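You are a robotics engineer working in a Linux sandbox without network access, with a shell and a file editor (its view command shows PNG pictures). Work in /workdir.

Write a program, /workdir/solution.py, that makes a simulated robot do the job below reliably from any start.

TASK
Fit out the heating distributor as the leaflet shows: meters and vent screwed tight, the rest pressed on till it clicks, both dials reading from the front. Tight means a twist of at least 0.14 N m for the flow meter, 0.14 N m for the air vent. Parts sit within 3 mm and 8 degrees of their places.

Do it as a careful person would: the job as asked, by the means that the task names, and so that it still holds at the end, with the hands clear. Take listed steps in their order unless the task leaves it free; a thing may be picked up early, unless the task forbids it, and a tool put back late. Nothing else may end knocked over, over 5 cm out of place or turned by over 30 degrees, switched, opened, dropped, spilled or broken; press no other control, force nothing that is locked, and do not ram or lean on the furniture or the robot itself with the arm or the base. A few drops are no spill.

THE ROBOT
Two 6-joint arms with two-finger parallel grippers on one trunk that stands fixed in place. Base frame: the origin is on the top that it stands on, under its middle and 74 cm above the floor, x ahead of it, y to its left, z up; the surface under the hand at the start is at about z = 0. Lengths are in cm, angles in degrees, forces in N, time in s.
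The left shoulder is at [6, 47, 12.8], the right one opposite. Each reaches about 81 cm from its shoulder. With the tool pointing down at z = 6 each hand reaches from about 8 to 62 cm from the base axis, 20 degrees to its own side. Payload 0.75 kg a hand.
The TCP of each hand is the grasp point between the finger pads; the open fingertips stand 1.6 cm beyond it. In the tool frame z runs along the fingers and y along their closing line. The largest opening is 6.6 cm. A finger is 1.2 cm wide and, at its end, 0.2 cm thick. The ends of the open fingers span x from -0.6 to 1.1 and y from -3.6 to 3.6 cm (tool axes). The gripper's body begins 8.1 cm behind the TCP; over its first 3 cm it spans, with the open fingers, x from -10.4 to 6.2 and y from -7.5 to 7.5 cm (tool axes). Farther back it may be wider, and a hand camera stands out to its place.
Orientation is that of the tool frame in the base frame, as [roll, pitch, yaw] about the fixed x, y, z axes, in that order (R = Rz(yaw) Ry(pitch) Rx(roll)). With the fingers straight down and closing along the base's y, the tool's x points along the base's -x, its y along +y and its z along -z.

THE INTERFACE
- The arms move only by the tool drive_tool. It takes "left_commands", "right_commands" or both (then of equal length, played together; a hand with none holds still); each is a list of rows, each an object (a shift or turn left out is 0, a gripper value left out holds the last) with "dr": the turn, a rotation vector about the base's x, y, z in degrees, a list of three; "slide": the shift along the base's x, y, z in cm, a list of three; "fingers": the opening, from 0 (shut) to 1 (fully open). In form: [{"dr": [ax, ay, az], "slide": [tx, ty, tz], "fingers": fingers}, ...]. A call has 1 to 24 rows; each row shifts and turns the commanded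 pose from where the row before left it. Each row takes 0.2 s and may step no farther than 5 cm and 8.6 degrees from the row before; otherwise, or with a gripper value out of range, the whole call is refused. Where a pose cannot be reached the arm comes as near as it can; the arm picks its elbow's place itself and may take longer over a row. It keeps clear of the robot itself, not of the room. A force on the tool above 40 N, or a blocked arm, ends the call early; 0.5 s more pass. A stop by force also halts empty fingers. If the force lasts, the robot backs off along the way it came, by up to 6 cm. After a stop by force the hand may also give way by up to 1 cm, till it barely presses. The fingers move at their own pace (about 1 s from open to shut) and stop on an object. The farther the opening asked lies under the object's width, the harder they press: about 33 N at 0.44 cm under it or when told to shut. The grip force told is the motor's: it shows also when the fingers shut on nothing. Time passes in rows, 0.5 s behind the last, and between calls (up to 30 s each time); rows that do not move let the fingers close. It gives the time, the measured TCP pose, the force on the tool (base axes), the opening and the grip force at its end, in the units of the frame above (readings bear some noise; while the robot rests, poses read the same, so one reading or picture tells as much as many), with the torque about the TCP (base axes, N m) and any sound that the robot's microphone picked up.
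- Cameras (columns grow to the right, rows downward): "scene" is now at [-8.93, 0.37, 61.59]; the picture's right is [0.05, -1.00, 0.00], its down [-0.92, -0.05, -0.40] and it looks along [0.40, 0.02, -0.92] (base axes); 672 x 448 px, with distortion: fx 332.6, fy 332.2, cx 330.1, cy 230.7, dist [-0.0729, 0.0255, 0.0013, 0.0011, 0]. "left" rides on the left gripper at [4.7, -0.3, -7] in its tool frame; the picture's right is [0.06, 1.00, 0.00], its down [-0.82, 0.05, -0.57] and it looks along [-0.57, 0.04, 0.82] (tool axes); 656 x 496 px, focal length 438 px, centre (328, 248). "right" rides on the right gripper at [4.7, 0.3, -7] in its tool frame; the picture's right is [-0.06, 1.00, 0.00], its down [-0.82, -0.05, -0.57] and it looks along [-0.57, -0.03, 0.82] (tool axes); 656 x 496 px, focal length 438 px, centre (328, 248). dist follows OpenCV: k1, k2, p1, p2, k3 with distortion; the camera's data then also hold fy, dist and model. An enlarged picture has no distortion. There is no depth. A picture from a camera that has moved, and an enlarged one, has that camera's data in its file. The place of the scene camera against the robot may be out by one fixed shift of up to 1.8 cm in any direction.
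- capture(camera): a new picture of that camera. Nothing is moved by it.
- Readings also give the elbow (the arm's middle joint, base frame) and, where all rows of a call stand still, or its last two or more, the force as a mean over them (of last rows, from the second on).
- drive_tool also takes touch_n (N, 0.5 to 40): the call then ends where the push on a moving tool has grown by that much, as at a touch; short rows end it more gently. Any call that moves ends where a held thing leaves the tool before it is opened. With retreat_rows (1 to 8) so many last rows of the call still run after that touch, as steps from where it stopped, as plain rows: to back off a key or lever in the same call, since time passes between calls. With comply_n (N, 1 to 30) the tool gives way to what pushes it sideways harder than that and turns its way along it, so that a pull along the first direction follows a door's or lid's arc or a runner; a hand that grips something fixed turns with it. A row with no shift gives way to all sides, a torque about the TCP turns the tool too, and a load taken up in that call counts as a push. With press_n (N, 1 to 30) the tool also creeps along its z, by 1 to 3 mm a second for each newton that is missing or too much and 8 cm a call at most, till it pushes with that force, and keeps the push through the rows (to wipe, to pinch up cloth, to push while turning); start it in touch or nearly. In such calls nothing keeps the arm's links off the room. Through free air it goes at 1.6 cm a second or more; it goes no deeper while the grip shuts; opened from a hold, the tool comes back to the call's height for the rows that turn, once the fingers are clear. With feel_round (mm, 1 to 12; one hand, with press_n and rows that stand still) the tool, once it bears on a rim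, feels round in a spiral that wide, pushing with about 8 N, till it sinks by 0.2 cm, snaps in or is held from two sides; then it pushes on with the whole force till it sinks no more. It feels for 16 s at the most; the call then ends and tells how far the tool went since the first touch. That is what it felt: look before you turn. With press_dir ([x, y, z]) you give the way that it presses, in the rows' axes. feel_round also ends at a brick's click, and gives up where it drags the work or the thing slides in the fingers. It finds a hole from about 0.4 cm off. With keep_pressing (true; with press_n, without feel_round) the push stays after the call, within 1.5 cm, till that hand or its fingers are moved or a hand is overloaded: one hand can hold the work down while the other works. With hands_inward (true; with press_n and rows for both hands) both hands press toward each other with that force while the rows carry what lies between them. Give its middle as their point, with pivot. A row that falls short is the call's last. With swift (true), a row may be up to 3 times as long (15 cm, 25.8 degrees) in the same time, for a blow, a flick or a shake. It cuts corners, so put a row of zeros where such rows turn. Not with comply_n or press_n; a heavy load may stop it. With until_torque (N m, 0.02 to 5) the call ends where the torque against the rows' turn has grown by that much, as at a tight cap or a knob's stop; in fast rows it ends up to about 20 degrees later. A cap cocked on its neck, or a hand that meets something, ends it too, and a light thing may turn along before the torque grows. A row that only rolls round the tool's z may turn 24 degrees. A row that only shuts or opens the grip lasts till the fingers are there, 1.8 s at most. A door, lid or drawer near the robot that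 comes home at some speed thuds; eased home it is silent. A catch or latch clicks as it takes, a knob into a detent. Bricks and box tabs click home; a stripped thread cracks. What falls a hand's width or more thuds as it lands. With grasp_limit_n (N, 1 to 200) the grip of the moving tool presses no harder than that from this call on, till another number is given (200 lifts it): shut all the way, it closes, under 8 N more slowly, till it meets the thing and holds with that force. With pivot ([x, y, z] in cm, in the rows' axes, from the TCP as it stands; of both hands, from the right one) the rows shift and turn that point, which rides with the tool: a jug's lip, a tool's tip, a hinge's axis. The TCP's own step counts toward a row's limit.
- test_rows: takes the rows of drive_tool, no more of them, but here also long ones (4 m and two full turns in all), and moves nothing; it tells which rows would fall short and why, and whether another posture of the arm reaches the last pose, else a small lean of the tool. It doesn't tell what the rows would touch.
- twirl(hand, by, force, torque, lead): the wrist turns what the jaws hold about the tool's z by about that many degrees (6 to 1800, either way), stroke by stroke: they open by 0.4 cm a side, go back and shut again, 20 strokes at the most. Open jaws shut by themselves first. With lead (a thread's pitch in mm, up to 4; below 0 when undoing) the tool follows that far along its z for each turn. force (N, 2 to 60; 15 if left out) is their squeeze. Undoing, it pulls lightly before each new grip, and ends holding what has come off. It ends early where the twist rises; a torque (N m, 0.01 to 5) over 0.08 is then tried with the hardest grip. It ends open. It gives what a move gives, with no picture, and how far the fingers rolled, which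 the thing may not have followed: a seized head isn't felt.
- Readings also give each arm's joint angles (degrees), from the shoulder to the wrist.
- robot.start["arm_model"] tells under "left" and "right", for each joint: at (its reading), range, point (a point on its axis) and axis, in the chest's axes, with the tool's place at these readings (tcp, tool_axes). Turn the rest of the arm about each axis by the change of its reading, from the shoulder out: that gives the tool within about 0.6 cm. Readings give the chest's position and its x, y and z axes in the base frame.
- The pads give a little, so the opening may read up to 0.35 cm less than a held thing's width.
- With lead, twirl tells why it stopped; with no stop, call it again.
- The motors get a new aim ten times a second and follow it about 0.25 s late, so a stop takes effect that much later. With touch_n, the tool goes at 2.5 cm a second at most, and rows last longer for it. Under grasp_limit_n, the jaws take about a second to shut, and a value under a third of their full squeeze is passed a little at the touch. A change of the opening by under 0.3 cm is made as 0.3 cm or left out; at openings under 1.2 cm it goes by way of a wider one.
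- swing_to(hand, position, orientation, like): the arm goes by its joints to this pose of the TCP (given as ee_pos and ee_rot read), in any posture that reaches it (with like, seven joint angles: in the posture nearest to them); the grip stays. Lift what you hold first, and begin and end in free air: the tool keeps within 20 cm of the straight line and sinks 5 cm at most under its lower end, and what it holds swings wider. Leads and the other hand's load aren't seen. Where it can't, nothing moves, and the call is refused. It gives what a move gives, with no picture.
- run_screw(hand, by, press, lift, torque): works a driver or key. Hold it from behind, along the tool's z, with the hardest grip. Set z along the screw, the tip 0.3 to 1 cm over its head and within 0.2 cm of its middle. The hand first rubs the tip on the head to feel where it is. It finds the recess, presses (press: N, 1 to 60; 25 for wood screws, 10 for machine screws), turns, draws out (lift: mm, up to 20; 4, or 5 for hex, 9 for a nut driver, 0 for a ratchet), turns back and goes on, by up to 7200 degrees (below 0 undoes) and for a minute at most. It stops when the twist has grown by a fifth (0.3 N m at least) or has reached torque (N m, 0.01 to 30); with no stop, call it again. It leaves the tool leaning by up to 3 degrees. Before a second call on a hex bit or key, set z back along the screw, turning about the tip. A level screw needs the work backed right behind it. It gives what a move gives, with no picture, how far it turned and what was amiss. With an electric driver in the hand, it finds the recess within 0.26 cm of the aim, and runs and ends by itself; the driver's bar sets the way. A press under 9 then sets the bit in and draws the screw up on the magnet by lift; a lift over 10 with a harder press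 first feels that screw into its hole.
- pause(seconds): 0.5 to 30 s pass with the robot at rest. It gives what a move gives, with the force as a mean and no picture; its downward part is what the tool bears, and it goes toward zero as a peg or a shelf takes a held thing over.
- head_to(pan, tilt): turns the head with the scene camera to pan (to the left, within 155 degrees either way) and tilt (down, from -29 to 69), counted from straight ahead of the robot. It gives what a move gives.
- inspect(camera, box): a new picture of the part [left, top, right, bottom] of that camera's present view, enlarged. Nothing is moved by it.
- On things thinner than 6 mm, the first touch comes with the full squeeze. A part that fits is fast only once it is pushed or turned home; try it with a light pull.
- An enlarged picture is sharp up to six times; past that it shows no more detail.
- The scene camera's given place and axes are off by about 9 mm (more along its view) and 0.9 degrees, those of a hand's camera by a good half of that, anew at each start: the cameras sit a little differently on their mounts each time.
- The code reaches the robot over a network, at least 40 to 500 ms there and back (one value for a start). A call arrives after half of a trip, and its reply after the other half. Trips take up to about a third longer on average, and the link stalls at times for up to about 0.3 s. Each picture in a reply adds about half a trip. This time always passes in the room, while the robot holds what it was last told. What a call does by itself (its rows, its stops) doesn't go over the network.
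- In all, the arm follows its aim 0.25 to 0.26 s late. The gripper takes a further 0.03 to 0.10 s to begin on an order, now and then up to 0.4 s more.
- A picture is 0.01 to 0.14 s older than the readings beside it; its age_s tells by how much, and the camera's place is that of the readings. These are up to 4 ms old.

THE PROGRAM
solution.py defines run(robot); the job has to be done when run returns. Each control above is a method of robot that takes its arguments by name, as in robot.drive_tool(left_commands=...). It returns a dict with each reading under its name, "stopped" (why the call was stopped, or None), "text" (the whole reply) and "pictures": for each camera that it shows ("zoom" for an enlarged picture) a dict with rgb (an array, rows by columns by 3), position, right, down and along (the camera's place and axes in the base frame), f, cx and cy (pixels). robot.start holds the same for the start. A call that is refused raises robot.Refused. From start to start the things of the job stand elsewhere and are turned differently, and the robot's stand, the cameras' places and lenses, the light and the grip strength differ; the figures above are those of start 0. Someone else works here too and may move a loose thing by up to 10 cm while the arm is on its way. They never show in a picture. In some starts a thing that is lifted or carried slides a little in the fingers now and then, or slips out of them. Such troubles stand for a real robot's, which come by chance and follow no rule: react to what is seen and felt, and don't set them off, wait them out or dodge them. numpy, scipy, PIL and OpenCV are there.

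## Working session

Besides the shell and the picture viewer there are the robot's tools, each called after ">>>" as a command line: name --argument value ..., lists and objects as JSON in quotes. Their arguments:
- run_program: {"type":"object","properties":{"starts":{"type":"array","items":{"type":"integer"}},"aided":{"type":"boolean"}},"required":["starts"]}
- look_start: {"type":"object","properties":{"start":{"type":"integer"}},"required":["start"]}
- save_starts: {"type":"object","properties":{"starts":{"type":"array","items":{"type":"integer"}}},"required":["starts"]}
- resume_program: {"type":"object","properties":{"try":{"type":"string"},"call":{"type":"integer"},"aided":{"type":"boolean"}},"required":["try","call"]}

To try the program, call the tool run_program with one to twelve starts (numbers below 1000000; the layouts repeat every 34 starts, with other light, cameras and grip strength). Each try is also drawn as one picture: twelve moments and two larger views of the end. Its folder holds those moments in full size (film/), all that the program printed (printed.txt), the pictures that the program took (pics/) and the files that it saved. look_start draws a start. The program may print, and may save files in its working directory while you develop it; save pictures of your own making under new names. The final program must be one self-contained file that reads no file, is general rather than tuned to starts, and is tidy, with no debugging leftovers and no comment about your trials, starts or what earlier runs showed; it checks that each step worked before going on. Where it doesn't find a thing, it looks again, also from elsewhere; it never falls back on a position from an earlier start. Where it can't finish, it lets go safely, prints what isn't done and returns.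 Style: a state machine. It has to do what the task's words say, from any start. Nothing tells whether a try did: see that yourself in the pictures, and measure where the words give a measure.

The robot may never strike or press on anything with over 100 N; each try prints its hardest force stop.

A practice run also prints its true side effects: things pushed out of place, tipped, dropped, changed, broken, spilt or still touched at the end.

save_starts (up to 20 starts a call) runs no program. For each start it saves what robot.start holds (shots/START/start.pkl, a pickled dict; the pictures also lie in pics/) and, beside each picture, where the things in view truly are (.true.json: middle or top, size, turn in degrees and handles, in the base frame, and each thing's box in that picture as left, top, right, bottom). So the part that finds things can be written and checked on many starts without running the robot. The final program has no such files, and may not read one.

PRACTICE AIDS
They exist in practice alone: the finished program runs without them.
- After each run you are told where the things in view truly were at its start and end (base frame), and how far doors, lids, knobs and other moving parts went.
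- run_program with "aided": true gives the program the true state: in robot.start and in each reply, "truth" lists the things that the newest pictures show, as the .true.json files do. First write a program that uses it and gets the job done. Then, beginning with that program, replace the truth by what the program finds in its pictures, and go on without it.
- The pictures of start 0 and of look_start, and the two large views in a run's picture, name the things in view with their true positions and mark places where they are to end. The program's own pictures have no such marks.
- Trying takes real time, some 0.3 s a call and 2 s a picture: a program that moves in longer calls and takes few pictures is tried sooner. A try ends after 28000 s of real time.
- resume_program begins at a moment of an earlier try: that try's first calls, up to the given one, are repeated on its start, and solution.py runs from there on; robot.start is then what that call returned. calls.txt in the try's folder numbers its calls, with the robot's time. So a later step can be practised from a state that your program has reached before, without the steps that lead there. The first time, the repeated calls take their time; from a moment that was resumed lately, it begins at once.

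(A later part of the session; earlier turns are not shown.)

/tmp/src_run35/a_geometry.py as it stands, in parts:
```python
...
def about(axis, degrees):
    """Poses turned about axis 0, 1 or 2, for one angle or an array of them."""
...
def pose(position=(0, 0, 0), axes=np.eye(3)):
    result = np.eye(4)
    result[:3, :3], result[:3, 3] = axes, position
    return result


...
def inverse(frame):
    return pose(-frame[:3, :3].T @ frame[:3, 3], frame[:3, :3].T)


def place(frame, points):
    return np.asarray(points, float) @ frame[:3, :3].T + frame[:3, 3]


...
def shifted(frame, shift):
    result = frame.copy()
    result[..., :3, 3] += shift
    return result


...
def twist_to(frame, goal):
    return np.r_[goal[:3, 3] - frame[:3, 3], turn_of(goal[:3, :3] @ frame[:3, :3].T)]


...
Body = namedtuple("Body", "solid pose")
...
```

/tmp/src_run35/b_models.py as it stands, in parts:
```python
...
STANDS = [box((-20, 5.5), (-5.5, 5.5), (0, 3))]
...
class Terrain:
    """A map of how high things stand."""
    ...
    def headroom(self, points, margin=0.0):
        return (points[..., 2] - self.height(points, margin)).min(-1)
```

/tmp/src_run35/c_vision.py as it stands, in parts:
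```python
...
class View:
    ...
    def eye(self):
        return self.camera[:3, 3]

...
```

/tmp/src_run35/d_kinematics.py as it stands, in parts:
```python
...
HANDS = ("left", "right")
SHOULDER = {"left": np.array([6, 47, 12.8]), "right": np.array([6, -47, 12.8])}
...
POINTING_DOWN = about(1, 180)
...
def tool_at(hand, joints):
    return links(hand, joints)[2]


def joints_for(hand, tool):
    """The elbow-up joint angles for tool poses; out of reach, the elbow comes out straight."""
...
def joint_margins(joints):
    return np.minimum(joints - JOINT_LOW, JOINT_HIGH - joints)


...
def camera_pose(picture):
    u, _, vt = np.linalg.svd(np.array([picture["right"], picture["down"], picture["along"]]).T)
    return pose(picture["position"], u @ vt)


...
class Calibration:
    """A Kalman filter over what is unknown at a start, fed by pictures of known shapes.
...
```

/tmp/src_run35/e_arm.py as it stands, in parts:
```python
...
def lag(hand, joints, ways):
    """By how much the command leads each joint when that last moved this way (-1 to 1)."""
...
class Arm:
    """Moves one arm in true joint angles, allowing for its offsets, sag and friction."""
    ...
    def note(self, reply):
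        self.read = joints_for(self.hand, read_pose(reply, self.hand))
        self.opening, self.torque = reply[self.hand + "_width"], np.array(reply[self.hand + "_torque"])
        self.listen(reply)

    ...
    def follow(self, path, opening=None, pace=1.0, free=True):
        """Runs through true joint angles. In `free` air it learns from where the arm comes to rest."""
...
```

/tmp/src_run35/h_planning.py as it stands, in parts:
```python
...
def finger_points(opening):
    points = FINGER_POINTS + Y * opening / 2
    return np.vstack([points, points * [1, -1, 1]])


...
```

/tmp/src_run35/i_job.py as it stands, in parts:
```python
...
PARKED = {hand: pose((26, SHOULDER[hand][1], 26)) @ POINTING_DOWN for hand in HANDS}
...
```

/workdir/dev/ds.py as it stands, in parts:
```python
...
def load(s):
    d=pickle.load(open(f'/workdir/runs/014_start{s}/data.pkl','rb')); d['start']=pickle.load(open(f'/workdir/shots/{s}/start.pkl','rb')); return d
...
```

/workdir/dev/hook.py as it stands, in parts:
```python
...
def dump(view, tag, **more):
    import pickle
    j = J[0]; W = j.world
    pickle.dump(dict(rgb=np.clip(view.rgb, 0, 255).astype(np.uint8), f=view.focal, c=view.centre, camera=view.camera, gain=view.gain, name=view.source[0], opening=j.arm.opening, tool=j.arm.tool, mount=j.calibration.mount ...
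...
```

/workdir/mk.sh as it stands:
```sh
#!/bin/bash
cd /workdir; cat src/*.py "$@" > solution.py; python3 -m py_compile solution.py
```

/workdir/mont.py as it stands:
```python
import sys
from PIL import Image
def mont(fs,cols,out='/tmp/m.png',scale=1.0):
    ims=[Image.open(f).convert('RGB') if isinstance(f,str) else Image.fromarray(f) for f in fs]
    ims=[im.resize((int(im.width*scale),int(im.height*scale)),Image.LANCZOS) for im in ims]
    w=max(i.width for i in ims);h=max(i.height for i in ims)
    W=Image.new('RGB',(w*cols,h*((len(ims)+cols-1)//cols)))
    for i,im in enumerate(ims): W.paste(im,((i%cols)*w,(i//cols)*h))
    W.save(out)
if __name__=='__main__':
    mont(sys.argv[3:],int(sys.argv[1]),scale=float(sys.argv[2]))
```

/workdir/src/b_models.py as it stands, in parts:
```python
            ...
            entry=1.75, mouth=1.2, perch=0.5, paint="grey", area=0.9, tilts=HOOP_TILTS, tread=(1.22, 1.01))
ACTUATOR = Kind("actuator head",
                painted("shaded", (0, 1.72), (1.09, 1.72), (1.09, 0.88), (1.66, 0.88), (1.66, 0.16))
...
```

```bash
cd /workdir && W=170 ./L 36 17 470 520 | head -50; echo ....; W=170 ./L 36 17 608 640 | head -40
```

```text
 down #470 [-0.01 -0.04 -0.01] rel [0.04 -0.01 1.49] [-0.05 0.08] F [12.6, -16.3, 1.7] T [0.26, 0.23, 0.01] w 3.19/33
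 down #471 [-0.01 -0.05 0.05] rel [0.06 -0.01 0.1] [-0.28 -0.12] F [3.1, -5.1, 10.0] T [0.29, 0.27, -0.01] w 3.19/33
 hold #472 True sup 0.71 agr 0.99 shr 0.60 n1 moved [-0.01 0. 0.01] turn 0.1 grip [0.11 0.02 1.11] w 3.19 TRUE [0. 0.16 -0.04] tilt 0 yaw 9.0 z [9.1, 10.4]
PRESS #472 t825 cpu60 ('lock collar', 1) left sb0.0
 push -6.0 rel [-0.05 0.04 0.11] [0. -0.29] F [-2.5, 2.1, 8.4] T [-0.49, -0.25, 0.02] w 3.19/33
 push -11.0 rel [-0.08 0.03 0.09] [0.07 -0.37] F [6.5, -10.8, 19.5] T [-0.11, 0.03, 0.02] w 3.16/33
 #475 drive_tool heard: snap
 push -16.0 rel [-0.03 0.03 -0.02] [0.31 -0.79] F [6.3, -12.9, 20.8] T [0.02, 0.06, 0.04] w 3.16/32
 spot #478 True sup 0.75 agr 0.98 shr 0.61 n1 moved [0.01 -0.08 -0.16] 2 tilt 1 seat [0.07 0.03 -0.16] TRUE [-0.03 0.16 0.13] tilt 0 yaw 6.0 z [9.0, 10.3]
CHOOSE #478 t830 cpu61 ('lock collar', 1) left sb0.0
APPROACH #478 t830 cpu61 ('lock collar', 0) left sb0.0 at [49.94 39.54 1.43] tilt 37 cost 5.0 left slant 27 open 4.5 elbow 62
 spot #480 True sup 0.79 agr 0.98 shr 1.00 n2 moved [1.16 -0.27 0.48] 4 tilt 33 TRUE [-1.26 0.49 -0.51] tilt 36 yaw -75.0 z [-0.3, 3.2]
PICK #480 t835 cpu61 ('lock collar', 0) left sb0.0 at [51.1 39.27 1.91] tilt 33 cost 4.5 left slant 23 open 4.5 elbow 62
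 spot #482 False sup 0.33 agr 0.66 shr 1.00 n1 moved [0. 0. 0.] 0 tilt 33 TRUE [-1.26 0.49 -0.51] tilt 36 yaw -75.0 z [-0.3, 3.2]
MISHAP #482 pick the lock collar isn't where it was
RECOVER #482 t836 cpu61 ('lock collar', 0) left sb1.0
CHOOSE #484 t839 cpu61 ('lock collar', 0) left sb1.0
APPROACH #484 t839 cpu61 ('lock collar', 0) left sb1.0 at [51.1 39.27 1.91] tilt 33 cost 5.5 left slant 28 open 4.5 elbow 56
 #485 drive_tool left hand out of reach, approached as far as the arm can: row 20 (row 20: joint 5 at its end (1 is at the shoulder); short by 0.3 cm and 7.0 degrees)
 D 0.71 108 [0.47 -0.85 0.17 -0.11 0.19 -0.49]
 spot #486 True sup 0.76 agr 0.97 shr 1.00 n2 moved [-0.39 -0.06 -0.27] 2 tilt 34 TRUE [-0.19 -0.42 -0.23] tilt 36 yaw -75.0 z [-0.3, 3.2]
 D 0.74 103 [-0.07 -0.27 -0.04 0.01 -0.04 -0.31]
 spot #488 True sup 0.74 agr 0.95 shr 1.00 n2 moved [0.18 -0.06 0.07] 1 tilt 34 TRUE [-0.29 -0.7 -0.31] tilt 36 yaw -75.0 z [-0.3, 3.2]
 spot #490 True sup 0.73 agr 0.96 shr 1.00 n2 moved [-0.09 -0.03 -0.08] 0 tilt 35 TRUE [-0.13 -0.83 -0.23] tilt 36 yaw -75.0 z [-0.3, 3.2]
PICK #490 t849 cpu62 ('lock collar', 0) left sb1.0 at [50.79 39.13 1.63] tilt 35 cost 7.4 left slant 26 open 4.5 elbow 59
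 spot #492 False sup 0.39 agr 0.82 shr 1.00 n1 moved [0. 0. 0.] 0 tilt 35 TRUE [-0.13 -0.83 -0.23] tilt 36 yaw -75.0 z [-0.3, 3.2]
MISHAP #492 pick the lock collar isn't where it was
RECOVER #492 t851 cpu62 ('lock collar', 0) left sb2.0
CHOOSE #494 t855 cpu62 ('lock collar', 0) left sb2.0
APPROACH #494 t855 cpu62 ('lock collar', 0) left sb2.0 at [50.79 39.13 1.63] tilt 35 cost 5.8 left slant 5 open 4.5 elbow 84
 spot #496 True sup 0.79 agr 0.97 shr 1.00 n2 moved [-0.8 0.39 -0.27] 1 tilt 35 TRUE [0.67 -1.23 0.04] tilt 36 yaw -75.0 z [-0.3, 3.2]
PICK #496 t859 cpu62 ('lock collar', 0) left sb2.0 at [49.99 39.52 1.36] tilt 35 cost 5.7 left slant 5 open 4.5 elbow 87
 spot #498 True sup 0.77 agr 0.99 shr 1.00 n1 moved [0.02 0.01 0.07] 0 tilt 35 TRUE [0.65 -1.24 -0.03] tilt 36 yaw -75.0 z [-0.3, 3.2]
MISHAP #501 pick something is in the fingers' way
RECOVER #501 t865 cpu63 ('lock collar', 0) left sb3.0
CHOOSE #503 t868 cpu63 ('lock collar', 0) left sb3.0
APPROACH #503 t868 cpu63 ('lock collar', 0) left sb3.0 at [50.02 39.53 1.43] tilt 35 cost 6.2 left slant 30 open 4.5 elbow 57
 spot #505 False sup 0.37 agr 0.49 shr 0.65 n1 moved [0. 0. 0.] 0 tilt 35 TRUE [0.65 -1.24 -0.03] tilt 36 yaw -75.0 z [-0.3, 3.2]
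LOST #505 t870 cpu63 ('lock collar', 0) left sb3.0
 D 0.82 1689 [-0.47 1.05 -0.19 0.15 -0.13 0.6]
 survey scene [0, 0, 1, 4, 4, 1, 1] missing [0, 0, 0, 0, 0, 0, 0]
CHOOSE #515 t875 cpu68 ('lock collar', 0) left sb3.7
APPROACH #515 t875 cpu68 ('lock collar', 0) left sb3.7 at [50.05 39.57 1.5] tilt 35 cost 6.3 left slant 31 open 4.5 elbow 58
 #516 drive_tool left hand out of reach, approached as far as the arm can: row 20 (row 20: joint 5 at its end (1 is at the shoulder); short by 1.0 cm and 4.0 degrees)
 spot #517 True sup 0.74 agr 1.00 shr 0.99 n2 moved [-0.68 -0.16 -0.45] 3 tilt 38 TRUE [0.59 0.29 0.35] tilt 36 yaw -75.0 z [-0.3, 3.2]
 #518 drive_tool left hand out of reach, approached as far as the arm can: row 1 (row 1: joint 5 at its end (1 is at the shoulder); short by 2.2 cm and 4.0 degrees)
 spot #519 True sup 0.76 agr 0.99 shr 1.00 n2 moved [0.99 -0.05 0.45] 2 tilt 36 TRUE [-0.4 0.35 -0.09] tilt 36 yaw -75.0 z [-0.3, 3.2]
 #520 drive_tool left hand out of reach, approached as far as the arm can: row 1 (row 1: joint 5 at its end (1 is at the shoulder); short by 1.0 cm and 2.0 degrees)
....
 spot #609 True sup 0.78 agr 0.87 shr 0.87 n1 moved [-0.05 -0.04 -0.01] 1 tilt 1 seat [0.03 0.02 0.07] TRUE [-0.03 0.14 0.02] tilt 0 yaw -113.0 z [8.0, 9.1]
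CHOOSE #609 t990 cpu73 ('adaptor ring', 2) left sb0.0
APPROACH #609 t990 cpu73 ('adaptor ring', 1) left sb0.0 at [15.31 33.37 0.48] tilt 0 cost 0.6 left slant 5 open 4.3 elbow 152
 spot #611 True sup 0.71 agr 0.95 shr 1.00 n2 moved [0.08 -0.01 0.] 0 tilt 0 TRUE [-0.24 0.12 0.11] tilt 0 yaw 38.0 z [0.0, 1.1]
PICK #611 t993 cpu73 ('adaptor ring', 1) left sb0.0 at [15.39 33.36 0.49] tilt 0 cost 0.3 left slant 5 open 4.3 elbow 152
 #612 drive_tool left hand out of reach, approached as far as the arm can: row 3 (row 3: the arm would meet the robot's body; short by 1.0 cm and 0.0 degrees)
 spot #613 True sup 0.73 agr 0.95 shr 1.00 n1 moved [-0.03 0.04 0.05] 0 tilt 0 TRUE [-0.21 0.08 0.07] tilt 0 yaw 38.0 z [0.0, 1.1]
 #614 drive_tool left hand out of reach, approached as far as the arm can: row 1 (row 1: the arm would meet the robot's body; short by 0.8 cm and 0.0 degrees)
 #615 drive_tool left hand out of reach, approached as far as the arm can: row 1 (row 1: the arm would meet the robot's body; short by 0.4 cm and 0.0 degrees)
 #616 drive_tool left hand out of reach, approached as far as the arm can: row 1 (row 1: the arm would meet the robot's body; short by 0.4 cm and 0.0 degrees)
 settle 3 [-0.02 -0.02 -1.02]
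 #617 drive_tool left hand out of reach, approached as far as the arm can: row 1 (row 1: the arm would meet the robot's body; short by 1.0 cm and 0.0 degrees)
 #618 drive_tool left hand out of reach, approached as far as the arm can: row 3 (row 3: the arm would meet the robot's body; short by 1.0 cm and 0.0 degrees)
 #619 drive_tool left hand out of reach, approached as far as the arm can: row 3 (row 3: the arm would meet the robot's body; short by 1.1 cm and 0.0 degrees)
MISHAP #619 pick something is in the fingers' way
RECOVER #619 t1001 cpu73 ('adaptor ring', 1) left sb1.0
CHOOSE #621 t1003 cpu73 ('adaptor ring', 1) left sb1.0
APPROACH #621 t1003 cpu73 ('adaptor ring', 1) left sb1.0 at [15.36 33.4 0.53] tilt 0 cost 1.5 left slant 10 open 4.3 elbow 151
 spot #623 True sup 0.76 agr 0.87 shr 1.00 n2 moved [0.02 -0.08 -0.03] 0 tilt 0 TRUE [-0.23 0.16 0.1] tilt 0 yaw 38.0 z [0.0, 1.1]
 spot #625 True sup 0.72 agr 0.80 shr 1.00 n2 moved [-0.02 0.02 0.04] 0 tilt 0 TRUE [-0.21 0.13 0.05] tilt 0 yaw 38.0 z [0.0, 1.1]
PICK #625 t1010 cpu74 ('adaptor ring', 1) left sb1.0 at [15.36 33.35 0.55] tilt 0 cost 1.6 left slant 0 open 4.3 elbow 155
 #626 drive_tool left hand out of reach, approached as far as the arm can: row 3 (row 3: the arm would meet the robot's body; short by 0.8 cm and 0.0 degrees)
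 spot #627 True sup 0.77 agr 0.77 shr 1.00 n1 moved [0.01 0. 0.02] 0 tilt 0 TRUE [-0.22 0.13 0.04] tilt 0 yaw 38.0 z [0.0, 1.1]
 #628 drive_tool left hand out of reach, approached as far as the arm can: row 1 (row 1: the arm would meet the robot's body; short by 1.3 cm and 0.0 degrees)
 #629 drive_tool left hand out of reach, approached as far as the arm can: row 3 (row 3: the arm would meet the robot's body; short by 0.9 cm and 0.0 degrees)
 #630 drive_tool left hand out of reach, approached as far as the arm can: row 2 (row 2: the arm would meet the robot's body; short by 0.7 cm and 0.0 degrees)
MISHAP #630 pick something is in the fingers' way
RECOVER #630 t1014 cpu74 ('adaptor ring', 1) left sb2.0
CHOOSE #632 t1017 cpu74 ('adaptor ring', 1) left sb2.0
APPROACH #632 t1017 cpu74 ('adaptor ring', 1) left sb2.0 at [15.36 33.35 0.56] tilt 0 cost 1.9 left slant 15 open 4.3 elbow 145
 spot #634 True sup 0.72 agr 0.93 shr 1.00 n2 moved [-0.05 -0.04 -0.08] 0 tilt 0 TRUE [-0.17 0.17 0.12] tilt 0 yaw 38.0 z [0.0, 1.1]
PICK #634 t1019 cpu74 ('adaptor ring', 1) left sb2.0 at [15.31 33.31 0.48] tilt 0 cost 1.7 left slant 15 open 4.3 elbow 145
 spot #636 True sup 0.78 agr 0.92 shr 1.00 n1 moved [0.02 0.04 0.07] 0 tilt 0 TRUE [-0.19 0.12 0.05] tilt 0 yaw 38.0 z [0.0, 1.1]
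 settle 0 [0.05 -0.1 0.02]
 shut #639 tool moved [-0.03 0.02 -0.05] F [-1.4, 3.8, -0.2] T [-0.17, -0.03, 0.03] w 3.04/33
```

```bash
cd /workdir && R=runs/036_start17; python3 mont.py 3 0.75 $R/v0480.jpg $R/v0482.jpg $R/v0486.jpg $R/v0492.jpg $R/v0498.jpg $R/v0505.jpg; W=200 ./L 36 17 0 45 | grep -E "^ D|survey" | head; W=250 ./L 36 17 | tail -3; grep -h "^END" runs/036_start2[25]/log.txt | cut -c1-260
```

```text
 survey scene [4, 1, 4, 4, 4, 1, 1] missing [0, 0, 0, 0, 0, 0, 0]
 survey scene [4, 1, 4, 4, 4, 1, 1] missing [0, 0, 0, 0, 0, 0, 0]
FINISH #2658 t3462 cpu419 ('blue dial', 0) left sb0.0
END #2659 t3465 cpu419 mem269 [-2.02 0. -0.19 1.07 -5.65 1.88 -2.57 -0.35 0.34 2.72 1.95 4.4 0.67 -0.02 -0.43 -0.29 0.09 -0.43 -0.68 -0.01 -0.1 0.23 -0.09 0.34 -0.43 -1.27 1.15 0.04
 0.83 0.64 32.28 5.17 -91.88 33.27 4.28 -1.8]
END #1261 t1864 cpu183 mem270 [  0.16   0.01  -0.11  -0.82  -1.17  -0.66   0.86  -0.18   0.12  -2.23  -1.47  -1.98  -0.06   0.09  -0.01   0.02   0.02  -0.23  -0.04   0.21   0.46   0.11  -0.24  -0.02   0.54   0.62  -1.85   0.97
END #1030 t1773 cpu106 mem269 [  1.3    0.22  -0.13  -3.02  -0.16   1.09   1.06  -0.39  -0.04  -2.57  -1.52   2.19  -0.93  -0.41   1.14   0.26  -0.28  -0.15  -0.1    0.02   0.58   0.11   0.07   0.4   -0.96  -0.49   0.67   0.89
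```

View /tmp/m.png

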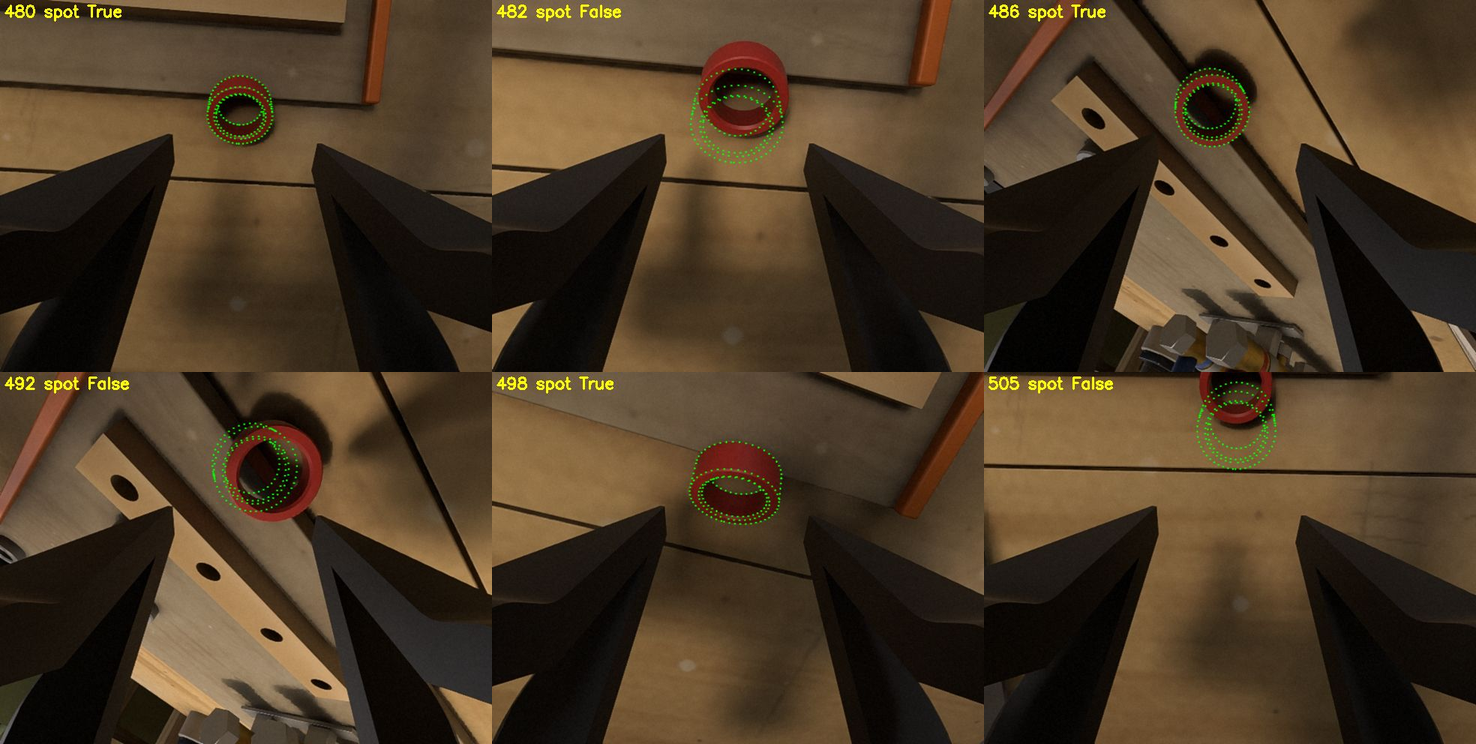

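```bash
cd /workdir && ls runs/036_start17/pics | grep left.json | awk -F_ '$1>=500 && $1<=570' | tr '\n' ' '; ls runs/036_start17/d0[45]*; cat > dev/chk_move.py <<'E'
import sys, json, pickle, glob, numpy as np
sys.path.insert(0,'/workdir'); 
src=''.join(open(f).read() for f in sorted(glob.glob('/workdir/src/*.py'))); exec(src)
np.set_printoptions(precision=2, suppress=True, linewidth=200)
R='/workdir/runs/036_start17/'
off=np.array([-2.02,0,-0.19,1.07,-5.65,1.88])
s=json.load(open(R+'pics/000_left.json')); print(s)
nominal=pose((4.7,-0.3,-7), np.array([[0.06,1,0],[-0.82,0.05,-0.57],[-0.57,0.04,0.82]]).T)
caps=[l.split() for l in open(R+'calls.txt')]
pics=sorted(glob.glob(R+'pics/*.json'), key=lambda f:int(f.split('/')[-1].split('_')[0]))
pics=[p for p in pics if not p.split('/')[-1].startswith('000')]
nums=[int(c[0]) for c in caps if c[3] in('capture','inspect')]
print(len(pics),len(nums))
E
python3 dev/chk_move.py
```

```text
501_left.json 503_left.json 505_left.json 513_left.json 516_left.json 519_left.json 522_left.json 528_left.json 530_left.json 532_left.json 536_left.json 538_left.json 540_left.json 542_left.json 546_left.json 548_left.json 556_left.json 557_left.json 568_left.json 570_left.json runs/036_start17/d0464_hold.pkl
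runs/036_start17/d0466_hold.pkl
runs/036_start17/d0482_spot.pkl
runs/036_start17/d0492_spot.pkl
runs/036_start17/d0505_spot.pkl
{'position': [26.04, 28.09, 33.38], 'right': [-0.0583, 0.9982, 0.0055], 'down': [0.8193, 0.0447, 0.5716], 'along': [0.5703, 0.0379, -0.8205], 'f': 437.7, 'cx': 328.0, 'cy': 248.0, 'age_s': 0.11}
921 921
```

```bash
cd /workdir && cat >> dev/chk_move.py <<'E'
by=dict(zip(nums,pics))
st=pickle.load(open(glob.glob('/workdir/shots/17/start.pkl')[0],'rb')) if glob.glob('/workdir/shots/17/start.pkl') else None
u,_,vt=np.linalg.svd(nominal[:3,:3]); nominal[:3,:3]=u@vt
c0=camera_pose(s)
t0=pose((c0@inverse(nominal))[:3,3], Rotation.from_euler('xyz',[179.8,-0.4,179.9],degrees=True).as_matrix())
nominal[:3,:3]=t0[:3,:3].T@c0[:3,:3]
for n in (478,480,482,486,488,490,492,496,498,505):
    j=json.load(open(by[n])); q=joints_for('left',camera_pose(j)@inverse(nominal))
    d=glob.glob(R+'d%04d_*.pkl'%n)
    print(n,'from picture',q,j['age_s'], *( ['used',joints_for('left',pickle.load(open(d[0],'rb'))['tool'])-off] if d else []))
E
python3 dev/chk_move.py | tail -10; python3 - <<'E'
import pickle, numpy as np
np.set_printoptions(precision=1, suppress=True, linewidth=200)
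L=pickle.load(open('/workdir/runs/036_start17/lags.pkl','rb'))
k=0
for h,aim,got,frm in L:
    if h=='left' and got[4]>112 and 50<got[2]<70 and k<8: print(aim,got); k+=1
E
```

```text
478 from picture [-51.9   24.48  65.56  -0.42  90.48  -3.56] 0.12
480 from picture [ -5.85  49.14  39.46  -4.54 122.35  -9.04] 0.113
482 from picture [ -6.16  46.72  52.94  -4.26 109.2   -9.9 ] 0.109 used [ -6.09  46.8   52.64  -4.17 109.49  -9.87]
486 from picture [ -6.08  56.95  30.17  -4.27 124.88 120.49] 0.109
488 from picture [ -6.89  57.44  28.67  -3.87 125.39 126.2 ] 0.099
490 from picture [ -6.38  56.53  29.28  -5.33 125.21 128.26] 0.116
492 from picture [ -7.73  46.04  51.75  -2.12 112.6  122.35] 0.094 used [ -7.61  46.26  50.84  -2.35 113.   122.3 ]
496 from picture [ -8.33  26.05  77.07   1.34  85.87 -25.29] 0.108
498 from picture [ -7.46  27.32  84.28  -1.16  79.02 -22.7 ] 0.109
505 from picture [ -4.83  58.54  28.03  -6.82 125.93  -6.36] 0.106 used [ -4.78  57.87  28.68  -6.82 125.43  -6.5 ]
```

```bash
cd /workdir; W=125 ./S 36 17 1040 2165 | grep -vE "^(CARRY|PRESS |DRAW_OFF|RECOVER)|survey scene|heard: snap" | sed -E 's/ t[0-9]+ / /; s/actuator head/act/; s/adaptor ring/ring/; s/ TRUE.*//' | cut -c1-112 | awk '!/PERCH|SET_DOWN/' | head -90
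```

```text
MISHAP #1040 pick something is in the fingers' way
APPROACH #1051 ('act', 1) left sb0.0 at [46.02 1.95 3.28] tilt 91 cost 5.5 left slant 37 elbo
PRESS_ON_TOP #1073 ('act', 1) left sb0.0 at [28.71 6.76 10.82] tilt 0 cost 0.3 left slant 0 e
 #1082 drive_tool stopped in row 1 (left hand) at 40 N 
APPROACH #1085 ('act', 2) left sb0.0 at [28.75 6.76 10.87] tilt 0 cost 0.7 left slant 5 elbow
PRESS_ON_TOP #1113 ('act', 2) left sb1.5 at [28.51 1.28 10.8] tilt 0 cost 0.4 left slant 5 el
APPROACH #1126 ('act', 3) left sb0.0 at [28.49 1.36 10.85] tilt 0 cost 1.0 right slant 5 elbo
PRESS_ON_TOP #1156 ('act', 3) right sb1.5 at [28.36 -4.26 10.87] tilt 0 cost 0.1 right slant 0
APPROACH #1168 ('act', 1) right sb1.5 at [28.33 -4.29 10.88] tilt 0 cost 1.9 left slant 10 el
PRESS_ON_TOP #1197 ('act', 1) left sb3.0 at [28.67 6.86 10.84] tilt 0 cost 0.1 left slant 0 e
 #1206 drive_tool stopped in row 1 (left hand) at 40 N 
 #1207 drive_tool stopped in row 1 (left hand) at 40 N 
 #1208 drive_tool stopped in row 1 (left hand) at 40 N 
APPROACH #1211 ('act', 2) left sb3.0 at [28.67 6.84 10.86] tilt 0 cost 0.7 left slant 5 elbow
PRESS_ON_TOP #1240 ('act', 2) left sb4.5 at [28.58 1.3 10.76] tilt 0 cost 0.4 left slant 5 el
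 #1249 drive_tool stopped in row 1 (left hand) at 40 N 
 #1251 drive_tool stopped in row 1 (left hand) at 40 N 
APPROACH #1254 ('act', 3) left sb3.0 at [28.53 1.34 10.81] tilt 0 cost 1.0 right slant 5 elbo
PRESS_ON_TOP #1283 ('act', 3) right sb4.5 at [28.36 -4.21 10.82] tilt 0 cost 0.1 right slant 0
 #1293 drive_tool stopped in row 1 (right hand) at 40 N 
 #1294 drive_tool stopped in row 2 (right hand) at 40 N 
APPROACH #1297 ('act', 1) right sb4.5 at [28.36 -4.22 10.89] tilt 0 cost 1.9 left slant 10 el
PRESS_ON_TOP #1326 ('act', 1) left sb6.0 at [28.75 6.81 10.74] tilt 0 cost 0.1 left slant 0 e
 #1335 drive_tool stopped in row 1 (left hand) at 40 N 
 #1337 drive_tool stopped in row 1 (left hand) at 40 N 
APPROACH #1340 ('act', 2) left sb6.0 at [28.75 6.85 10.86] tilt 0 cost 0.8 left slant 5 elbow
PRESS_ON_TOP #1368 ('act', 2) left sb7.5 at [28.58 1.35 10.81] tilt 0 cost 0.5 left slant 5 e
 #1378 drive_tool stopped in row 1 (left hand) at 40 N 
APPROACH #1382 ('act', 3) left sb6.0 at [28.55 1.39 10.86] tilt 0 cost 1.0 right slant 5 elbo
PRESS_ON_TOP #1411 ('act', 3) right sb7.5 at [28.34 -4.2 10.85] tilt 0 cost 0.1 right slant 0
 #1420 drive_tool stopped in row 1 (right hand) at 40 N 
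 #1422 drive_tool stopped in row 1 (right hand) at 40 N 
APPROACH #1425 ('act', 1) right sb7.5 at [28.31 -4.21 10.87] tilt 0 cost 1.9 left slant 10 el
PRESS_ON_TOP #1455 ('act', 1) left sb9.0 at [28.71 6.85 10.81] tilt 0 cost 0.2 left slant 0 e
 #1465 drive_tool stopped in row 1 (left hand) at 41 N 
 #1466 drive_tool stopped in row 2 (left hand) at 40 N 
APPROACH #1469 ('act', 2) left sb9.0 at [28.72 6.87 10.85] tilt 0 cost 0.8 left slant 5 elbow
PRESS_ON_TOP #1497 ('act', 2) left sb10.5 at [28.5 1.37 10.84] tilt 0 cost 0.8 left slant 0 e
APPROACH #1511 ('act', 3) left sb9.0 at [28.46 1.26 10.89] tilt 0 cost 1.0 right slant 5 elbo
 spot #1518 False sup 0.87 agr 0.13 shr 0.03 n7 moved [0. 0. 0.] 0 tilt 11 seat [-0.1 -0. -0.34]
LOST #1518 ('act', 3) right sb9.0
APPROACH #1528 ('act', 3) right sb9.7 at [28.47 1.35 10.96] tilt 1 cost 1.3 right slant 5 elb
MISHAP #1536 approach no way to take hold of this act
APPROACH #1547 ('act', 3) right sb10.7 at [28.54 1.39 10.81] tilt 0 cost 1.5 right slant 5 el
 spot #1554 False sup 0.83 agr 0.21 shr 0.12 n7 moved [0. 0. 0.] 0 tilt 0 seat [-0.09 -0.02 0.06]
LOST #1554 ('act', 3) right sb10.7
APPROACH #1565 ('act', 3) right sb11.4 at [28.48 1.35 10.96] tilt 1 cost 1.5 right slant 5 el
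MISHAP #1574 approach no way to take hold of this act
APPROACH #1585 ('act', 3) right sb12.4 at [28.56 1.36 10.83] tilt 0 cost 1.5 right slant 5 el
MISHAP #1594 approach no way to take hold of this act
APPROACH #1605 ('act', 3) right sb13.4 at [28.57 1.39 10.82] tilt 0 cost 1.5 right slant 5 el
 spot #1614 False sup 0.49 agr 0.71 shr 0.07 n7 moved [0. 0. 0.] 0 tilt 0 seat [-0.03 -0. 0.13]
LOST #1614 ('act', 3) right sb13.4
SEARCH #1625 ('act', 3) right sb14.1
 survey left [0, 0, 0, 1, 3, 1, 1] missing [0, 0, 0, 0, 0, 0, 0]
APPROACH #1661 ('act', 3) left sb14.1 at [28.89 0.52 11.97] tilt 2 cost 1.7 right slant 5 elb
 spot #1670 False sup 0.91 agr 0.66 shr 0.13 n1 moved [0. 0. 0.] 0 tilt 4
LOST #1670 ('act', 3) right sb14.1
SEARCH #1681 ('act', 3) right sb14.8
APPROACH #1747 ('act', 3) left sb14.8 at [13.4 -23.84 2.53] tilt 180 cost 11.0 right slant 45
 spot #1752 False sup 0.00 agr 0.00 shr 0.00 n1 moved [0. 0. 0.] 0 tilt 180
LOST #1752 ('act', 3) right sb14.8
APPROACH #1763 ('act', 3) right sb15.5 at [13.39 -23.83 2.52] tilt 180 cost 10.9 right slant 45
MISHAP #1773 approach no way to take hold of this act
APPROACH #1784 ('act', 3) right sb16.5 at [13.39 -23.83 2.52] tilt 180 cost 11.5 right slant 45
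APPROACH #1802 ('act', 3) right sb17.1 at [23.94 -22.11 3.32] tilt 90 cost 4.7 right slant 45
 #1833 drive_tool stopped in row 3 (right hand) at 43 N 
MISHAP #1857 perch the act doesn't go into its seat
PRESS_ON_TOP #1874 ('act', 3) right sb18.1 at [28.44 -4.01 11.08] tilt 1 cost 0.5 right slant 0
APPROACH #1883 ('act', 1) right sb0.0 at [18.25 -31.54 3.28] tilt 90 cost 4.5 right slant 40 
APPROACH #1899 ('act', 1) right sb0.6 at [18.16 -29.08 3.86] tilt 180 cost 10.9 right slant 45
APPROACH #1915 ('act', 1) right sb1.2 at [24. -21.86 3.34] tilt 89 cost 4.5 right slant 39 el
PRESS_ON_TOP #1936 ('act', 1) right sb1.2 at [28.66 6.9 10.84] tilt 1 cost 0.4 left slant 0 e
 spot #1942 False sup 0.00 agr 0.00 shr 0.00 n7 moved [0. 0. 0.] 0 tilt 1 seat [0.02 0.01 0.06]
MISHAP #1947 press_on_top stopped in row 3 (left hand) at 40 N 
PRESS_ON_TOP #1949 ('act', 1) left sb2.2 at [28.66 6.9 10.84] tilt 1 cost 0.5 left slant 0 el
 spot #1952 False sup 0.00 agr 0.00 shr 0.00 n7 moved [0. 0. 0.] 0 tilt 1 seat [0.02 0.01 0.06]
MISHAP #1953 press_on_top stopped in row 3 (left hand) at 40 N 
PRESS_ON_TOP #1955 ('act', 1) left sb3.2 at [28.66 6.9 10.84] tilt 1 cost 0.5 left slant 0 el
 spot #1958 False sup 0.00 agr 0.00 shr 0.00 n7 moved [0. 0. 0.] 0 tilt 1 seat [0.02 0.01 0.06]
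MISHAP #1959 press_on_top stopped in row 3 (left hand) at 65 N 
PRESS_ON_TOP #1971 ('act', 1) left sb4.2 at [28.73 6.86 10.82] tilt 1 cost 0.8 left slant 0 e
 spot #1974 False sup 0.00 agr 0.00 shr 0.00 n7 moved [0. 0. 0.] 0 tilt 1 seat [0.02 0.01 0.06]
 spot #1993 False sup 0.00 agr 0.00 shr 0.00 n7 moved [0. 0. 0.] 0 tilt 0 seat [0. 0. 0.]
APPROACH #1993 ('act', 2) left sb0.0 at [28.75 6.87 10.76] tilt 0 cost 1.2 left slant 5 elbow
 spot #1998 False sup 0.71 agr 0.96 shr 0.04 n7 moved [0. 0. 0.] 0 tilt 0 seat [0. 0. 0.]
LOST #1998 ('act', 2) left sb0.0
APPROACH #2009 ('act', 2) left sb0.7 at [28.63 6.85 10.94] tilt 1 cost 1.6 left slant 5 elbow
 #2031 drive_tool heard: pop, snap
PUT_AWAY #2038 ('act', 2) left sb0.7
```

```bash
cd /workdir && W=230 ./L 36 17 1511 1536 | head -24; echo ...; W=230 ./L 36 17 1936 1950 | head -16
```

```text
 spot #1511 True sup 0.77 agr 0.93 shr 1.00 n1 moved [-0.01 0.08 0.13] 0 tilt 0 seat [-0.08 -0.03 0.13] TRUE [0.02 0.03 -0.09] tilt 0 yaw 39.0 z [8.2, 13.3]
CHOOSE #1511 t1970 cpu175 ('actuator head', 2) left sb12.0
APPROACH #1511 t1970 cpu176 ('actuator head', 3) left sb9.0 at [28.46 1.26 10.89] tilt 0 cost 1.0 right slant 5 open 5.1 elbow 61
 #1512 drive_tool left hand out of reach, approached as far as the arm can: row 1 (row 1: the arm is stretched; short by 0.9 cm and 1.0 degrees)
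 #1513 drive_tool right hand out of reach, approached as far as the arm can: row 17 (row 17: the arm would meet the other arm; short by 0.4 cm and 0.0 degrees)
 D 0.79 356 [0.13 0.1 -0.01 -0.05 0.05 -0.11]
 spot #1514 True sup 0.81 agr 0.43 shr 0.25 n1 moved [-0.01 -0.08 0.] 1 tilt 1 seat [-0.05 -0.04 0.14] TRUE [0.02 0.09 -0.1] tilt 0 yaw 39.0 z [8.2, 13.3]
 #1515 drive_tool right hand out of reach, approached as far as the arm can: row 6 (row 6: the arm would meet the other arm; short by 1.4 cm and 1.0 degrees)
 spot #1516 True sup 0.84 agr 0.35 shr 0.20 n7 moved [-0.22 0.52 -0.53] 12 tilt 11 seat [-0.1 -0. -0.34] TRUE [0.24 -0.42 0.44] tilt 0 yaw 39.0 z [8.2, 13.3]
 #1517 drive_tool right hand out of reach, approached as far as the arm can: row 6 (row 6: the arm would meet the other arm; short by 0.9 cm and 1.0 degrees)
 spot #1518 False sup 0.87 agr 0.13 shr 0.03 n7 moved [0. 0. 0.] 0 tilt 11 seat [-0.1 -0. -0.34] TRUE [0.24 -0.42 0.45] tilt 0 yaw 39.0 z [8.2, 13.3]
LOST #1518 t1981 cpu177 ('actuator head', 3) right sb9.0
 survey scene [0, 0, 0, 1, 3, 1, 1] missing [0, 0, 0, 0, 0, 0, 0]
CHOOSE #1528 t1987 cpu182 ('actuator head', 3) right sb9.7
APPROACH #1528 t1987 cpu183 ('actuator head', 3) right sb9.7 at [28.47 1.35 10.96] tilt 1 cost 1.3 right slant 5 open 5.1 elbow 58
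 #1529 drive_tool right hand out of reach, approached as far as the arm can: row 23 (row 23: the arm would meet the other arm; short by 0.9 cm and 2.0 degrees)
 spot #1530 True sup 0.74 agr 0.65 shr 1.00 n1 moved [0.08 0.01 -0.12] 1 tilt 0 seat [-0.06 -0.01 0.09] TRUE [0.02 0.03 -0.02] tilt 0 yaw 39.0 z [8.2, 13.3]
 #1531 drive_tool right hand out of reach, approached as far as the arm can: row 5 (row 5: the arm would meet the other arm; short by 1.5 cm and 2.0 degrees)
 spot #1532 True sup 0.75 agr 0.65 shr 1.00 n1 moved [-0. 0.01 -0.01] 0 tilt 0 seat [-0.06 -0.02 0.08] TRUE [0.02 0.03 -0.03] tilt 0 yaw 39.0 z [8.2, 13.3]
 #1533 drive_tool right hand out of reach, approached as far as the arm can: row 5 (row 5: the arm would meet the other arm; short by 1.9 cm and 2.0 degrees)
 spot #1534 True sup 0.75 agr 0.65 shr 1.00 n1 moved [0. -0.02 0.02] 0 tilt 0 seat [-0.05 -0.01 0.1] TRUE [0.02 0.04 -0.04] tilt 0 yaw 39.0 z [8.2, 13.3]
 spot #1536 True sup 0.76 agr 0.65 shr 1.00 n1 moved [-0.02 0.03 -0.05] 0 tilt 0 seat [-0.09 -0.03 0.06] TRUE [0.03 0.02 -0.03] tilt 0 yaw 39.0 z [8.2, 13.3]
MISHAP #1536 approach no way to take hold of this actuator head
RECOVER #1536 t2004 cpu183 ('actuator head', 3) right sb10.7
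...
 spot #1936 True sup 0.68 agr 0.96 shr 0.81 n1 moved [0.03 0.03 -0.01] 0 tilt 1 seat [0.02 0.01 0.06] TRUE [0.03 0.17 -0.04] tilt 0 yaw -168.0 z [8.2, 13.3]
CHOOSE #1936 t2546 cpu272 ('actuator head', 1) right sb1.2
PRESS_ON_TOP #1936 t2546 cpu272 ('actuator head', 1) right sb1.2 at [28.66 6.9 10.84] tilt 1 cost 0.4 left slant 0 open 5.1 elbow 81
 #1939 drive_tool left hand out of reach, approached as far as the arm can: row 1 (row 1: the arm would meet the robot's body; short by 2.9 cm and 3.0 degrees)
 #1940 drive_tool left hand out of reach, approached as far as the arm can: row 1 (row 1: the arm would meet the robot's body; short by 1.5 cm and 7.0 degrees)
 #1941 drive_tool left hand out of reach, approached as far as the arm can: row 2 (row 2: the arm would meet the robot's body; short by 2.0 cm and 0.0 degrees)
 spot #1942 False sup 0.00 agr 0.00 shr 0.00 n7 moved [0. 0. 0.] 0 tilt 1 seat [0.02 0.01 0.06] TRUE [0.03 0.17 -0.04] tilt 0 yaw -168.0 z [8.2, 13.3]
 #1943 drive_tool left hand out of reach, approached as far as the arm can: row 1 (row 1: the arm would meet the robot's body; short by 2.0 cm and 8.0 degrees)
 #1944 drive_tool left hand out of reach, approached as far as the arm can: row 1 (row 1: the arm would meet the robot's body; short by 0.1 cm and 7.0 degrees)
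 #1945 drive_tool left hand out of reach, approached as far as the arm can: row 1 (row 1: the arm would meet the robot's body; short by 0.0 cm and 7.0 degrees)
 #1946 drive_tool left hand out of reach, approached as far as the arm can: row 3 (row 3: the arm would meet the robot's body; short by 0.9 cm and 4.0 degrees)
 #1947 drive_tool left hand out of reach, approached as far as the arm can: row 2 (row 2: the arm would meet the robot's body; short by 1.0 cm and 4.0 degrees)|stopped in row 3 (left hand) at 40 N 
MISHAP #1947 press_on_top stopped in row 3 (left hand) at 40 N 
RECOVER #1947 t2562 cpu273 ('actuator head', 1) left sb2.2
 #1949 drive_tool left hand out of reach, approached as far as the arm can: row 2 (row 2: the arm would meet the robot's body; short by 1.7 cm and 0.0 degrees)
CHOOSE #1949 t2564 cpu273 ('actuator head', 1) left sb2.2
```

```bash
cd /workdir && R=runs/036_start17; ls $R/v15[0-3]* $R/v19[3-7]* | sed 's/.*\///' | tr '\n' ' '; python3 - <<'E'
import glob
R='/workdir/runs/036_start17/'
caps=[l.split() for l in open(R+'calls.txt')]
pics=sorted(glob.glob(R+'pics/*.png'), key=lambda f:int(f.split('/')[-1].split('_')[0]))
pics=[p for p in pics if not p.split('/')[-1].startswith('000')]
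nums=[int(c[0]) for c in caps if c[3] in('capture','inspect')]
by=dict(zip(nums,pics))
sc=[n for n in nums if 'scene' in by[n] and 1500<n<2000]; print(sc)
import sys; sys.path.insert(0,'/workdir'); from mont import mont
mont([by[1514],by[sc[0]],by[1942],by[sc[-1]]],2,scale=0.8)
print([ (c[0],c[1]) for c in caps if 1509<int(c[0])<1516 or 1935<int(c[0])<1943])
E
grep -h "short by" runs/03[0-2]_start*/log.txt | sed -E 's/.*\(row [0-9]+: ([^;]*);.*/\1/' | sort | uniq -c | sort -rn | head
```

```text
v1511.jpg v1514.jpg v1516.jpg v1518.jpg v1528.jpg v1530.jpg v1532.jpg v1534.jpg v1536.jpg v1930.jpg v1933.jpg v1936.jpg v1942.jpg v1952.jpg v1958.jpg v1971.jpg v1974.jpg [1522, 1541, 1559, 1579, 1599, 1619, 1628, 1675, 1685, 1757, 1778, 1965]
[('1510', '1970.0'), ('1511', '1970.1'), ('1512', '1971.9'), ('1513', '1976.0'), ('1514', '1976.1'), ('1515', '1978.2'), ('1936', '2546.2'), ('1937', '2552.0'), ('1938', '2553.2'), ('1939', '2554.6'), ('1940', '2555.5'), ('1941', '2556.5'), ('1942', '2556.6')]
      7 the arm is stretched
```

View /tmp/m.png

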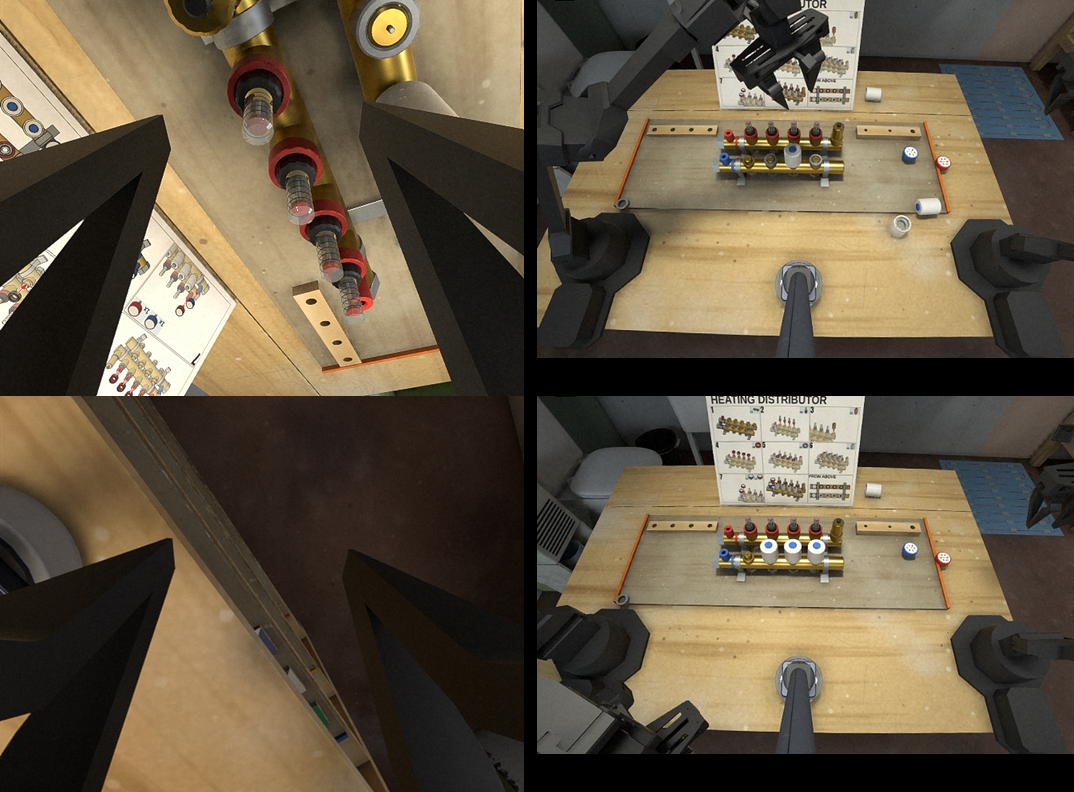

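```bash
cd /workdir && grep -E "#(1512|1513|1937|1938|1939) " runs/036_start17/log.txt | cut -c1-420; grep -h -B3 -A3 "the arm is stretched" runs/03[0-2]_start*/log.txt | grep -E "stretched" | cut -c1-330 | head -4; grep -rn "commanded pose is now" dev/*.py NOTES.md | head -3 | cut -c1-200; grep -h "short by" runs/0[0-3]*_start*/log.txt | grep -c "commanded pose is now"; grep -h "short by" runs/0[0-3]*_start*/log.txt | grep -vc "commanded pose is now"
```

```text
  #1512 drive_tool left hand out of reach, approached as far as the arm can: row 1 (row 1: the arm is stretched; short by 0.9 cm and 1.0 degrees)
  #1513 drive_tool right hand out of reach, approached as far as the arm can: row 17 (row 17: the arm would meet the other arm; short by 0.4 cm and 0.0 degrees)
  #1939 drive_tool left hand out of reach, approached as far as the arm can: row 1 (row 1: the arm would meet the robot's body; short by 2.9 cm and 3.0 degrees)
  #784 drive_tool left hand out of reach, approached as far as the arm can: row 2 (row 2: the arm is stretched; short by 0.6 cm and 0.0 degrees)
  #786 drive_tool left hand out of reach, approached as far as the arm can: row 2 (row 2: the arm is stretched; short by 2.8 cm and 3.0 degrees)
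  #789 drive_tool left hand out of reach, approached as far as the arm can: row 1 (row 1: the arm is stretched; short by 2.6 cm and 7.0 degrees)
  #798 drive_tool left hand out of reach, approached as far as the arm can: row 1 (row 1: the arm is stretched; short by 3.9 cm and 5.0 degrees)
0
315
```

```bash
cd /workdir
cat > dev/x_probe.py <<'E'


import pickle, time
def run(robot):
    out = open('log.txt', 'w')
    def log(*a): print(*a, file=out, flush=True)
    np.set_printoptions(precision=2, suppress=True, linewidth=200)
    cal = Calibration(robot.start)
    arms = {h: Arm(robot, h, cal) for h in HANDS}
    for h in HANDS: arms[h].follow([joints_for(h, PARKED[h])])
    def raw(rows, tag):
        r = robot.drive_tool(left_commands=rows)
        log(tag, 't', r['time_s'], r['left_ee_pos'], r['left_ee_rot'], r['stopped'], '||', [l for l in r['text'].split('\n') if not l.startswith(('left_', 'right_', 'time_s', 'chest', 'head'))], list(r.keys()) if tag == 'a' else '')
        return r
    raw([{}], 'a')
    raw([{'slide': [4, 0, 0]}] * 12 + [{'slide': [-4, 0, 0]}] * 6, 'out and back')
    raw([{}], 'zero')
    raw([{'slide': [-2, 0, 0]}], 'back 2')
    raw([{'slide': [1, 0, 0]}] * 3 + [{'slide': [-3, 0, 0]}] * 3, 'small out and back')
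    r = raw([{}], 'zero')
    arm = arms['left']; arm.note(r); arm.command = tool_at('left', arm.read + lag('left', arm.read, np.zeros(6)))
    arm.follow([joints_for('left', PARKED['left'])]); arm.follow([joints_for('left', PARKED['left'])])
    rng = np.random.default_rng(int(robot.start['pictures']['scene']['f'] * 10))
    data, t0 = [], time.time()
    stands = Terrain([Body(b, np.eye(4)) for b in STANDS])
    while len(data) < 1500 and time.time() - t0 < 400:
        hand = HANDS[len(data) % 2]; arm = arms[hand]
        az, rad, z = rng.uniform(-95, 95), rng.uniform(11, 23), rng.uniform(1.2, 6)
        slant, head, spin = abs(rng.normal(0, 25)), rng.uniform(0, 360), rng.uniform(0, 360)
        p = SHOULDER[hand] * [1, 1, 0] + about(2, az)[:3, 0] * rad + z * Z
        tool = pose(p) @ about(2, head) @ about(1, slant) @ about(2, spin) @ POINTING_DOWN
        opening = rng.uniform(3.2, 5.2)
        if slant > 60 or joint_margins(joints_for(hand, tool)).min() < 3: continue
        if stands.headroom(place(tool, finger_points(opening)[finger_points(opening)[:, 2] < 0])) < -0.5: continue
        out_dir = about(2, az)[:3, 0]
        line_ = [shifted(tool, d * (0.8 * out_dir + 0.6 * Z)) for d in (14, 9, 6, 4.5, 3, 2, 1, 0)]
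        qs = joints_for(hand, np.array(line_))
        if joint_margins(qs).min() < 0 or np.abs(np.diff(qs, axis=0)).max() > 50: continue
        poses = [tool_at(hand, q) for q in np.linspace(arm.read, qs[0], 7)[1:-1]] + line_
        rows, c = [], arm.command
        for P in poses:
            tw = twist_to(c, P); c = P
            rows.append({'slide': tw[:3].tolist(), 'dr': tw[3:].tolist(), 'fingers': opening / 6.6})
        try: text = robot.test_rows(**{hand + '_commands': rows})['text']
        except robot.Refused as e: text = 'REFUSED ' + str(e)
        data.append((hand, poses, opening, text))
        if len(data) < 12: log(repr(text))
        if len(data) % 50 == 0: pickle.dump(data, open('probe.pkl', 'wb'))
    pickle.dump(data, open('probe.pkl', 'wb')); log(len(data), time.time() - t0)
E
./mk.sh dev/x_probe.py
```

```text
(no output)
```

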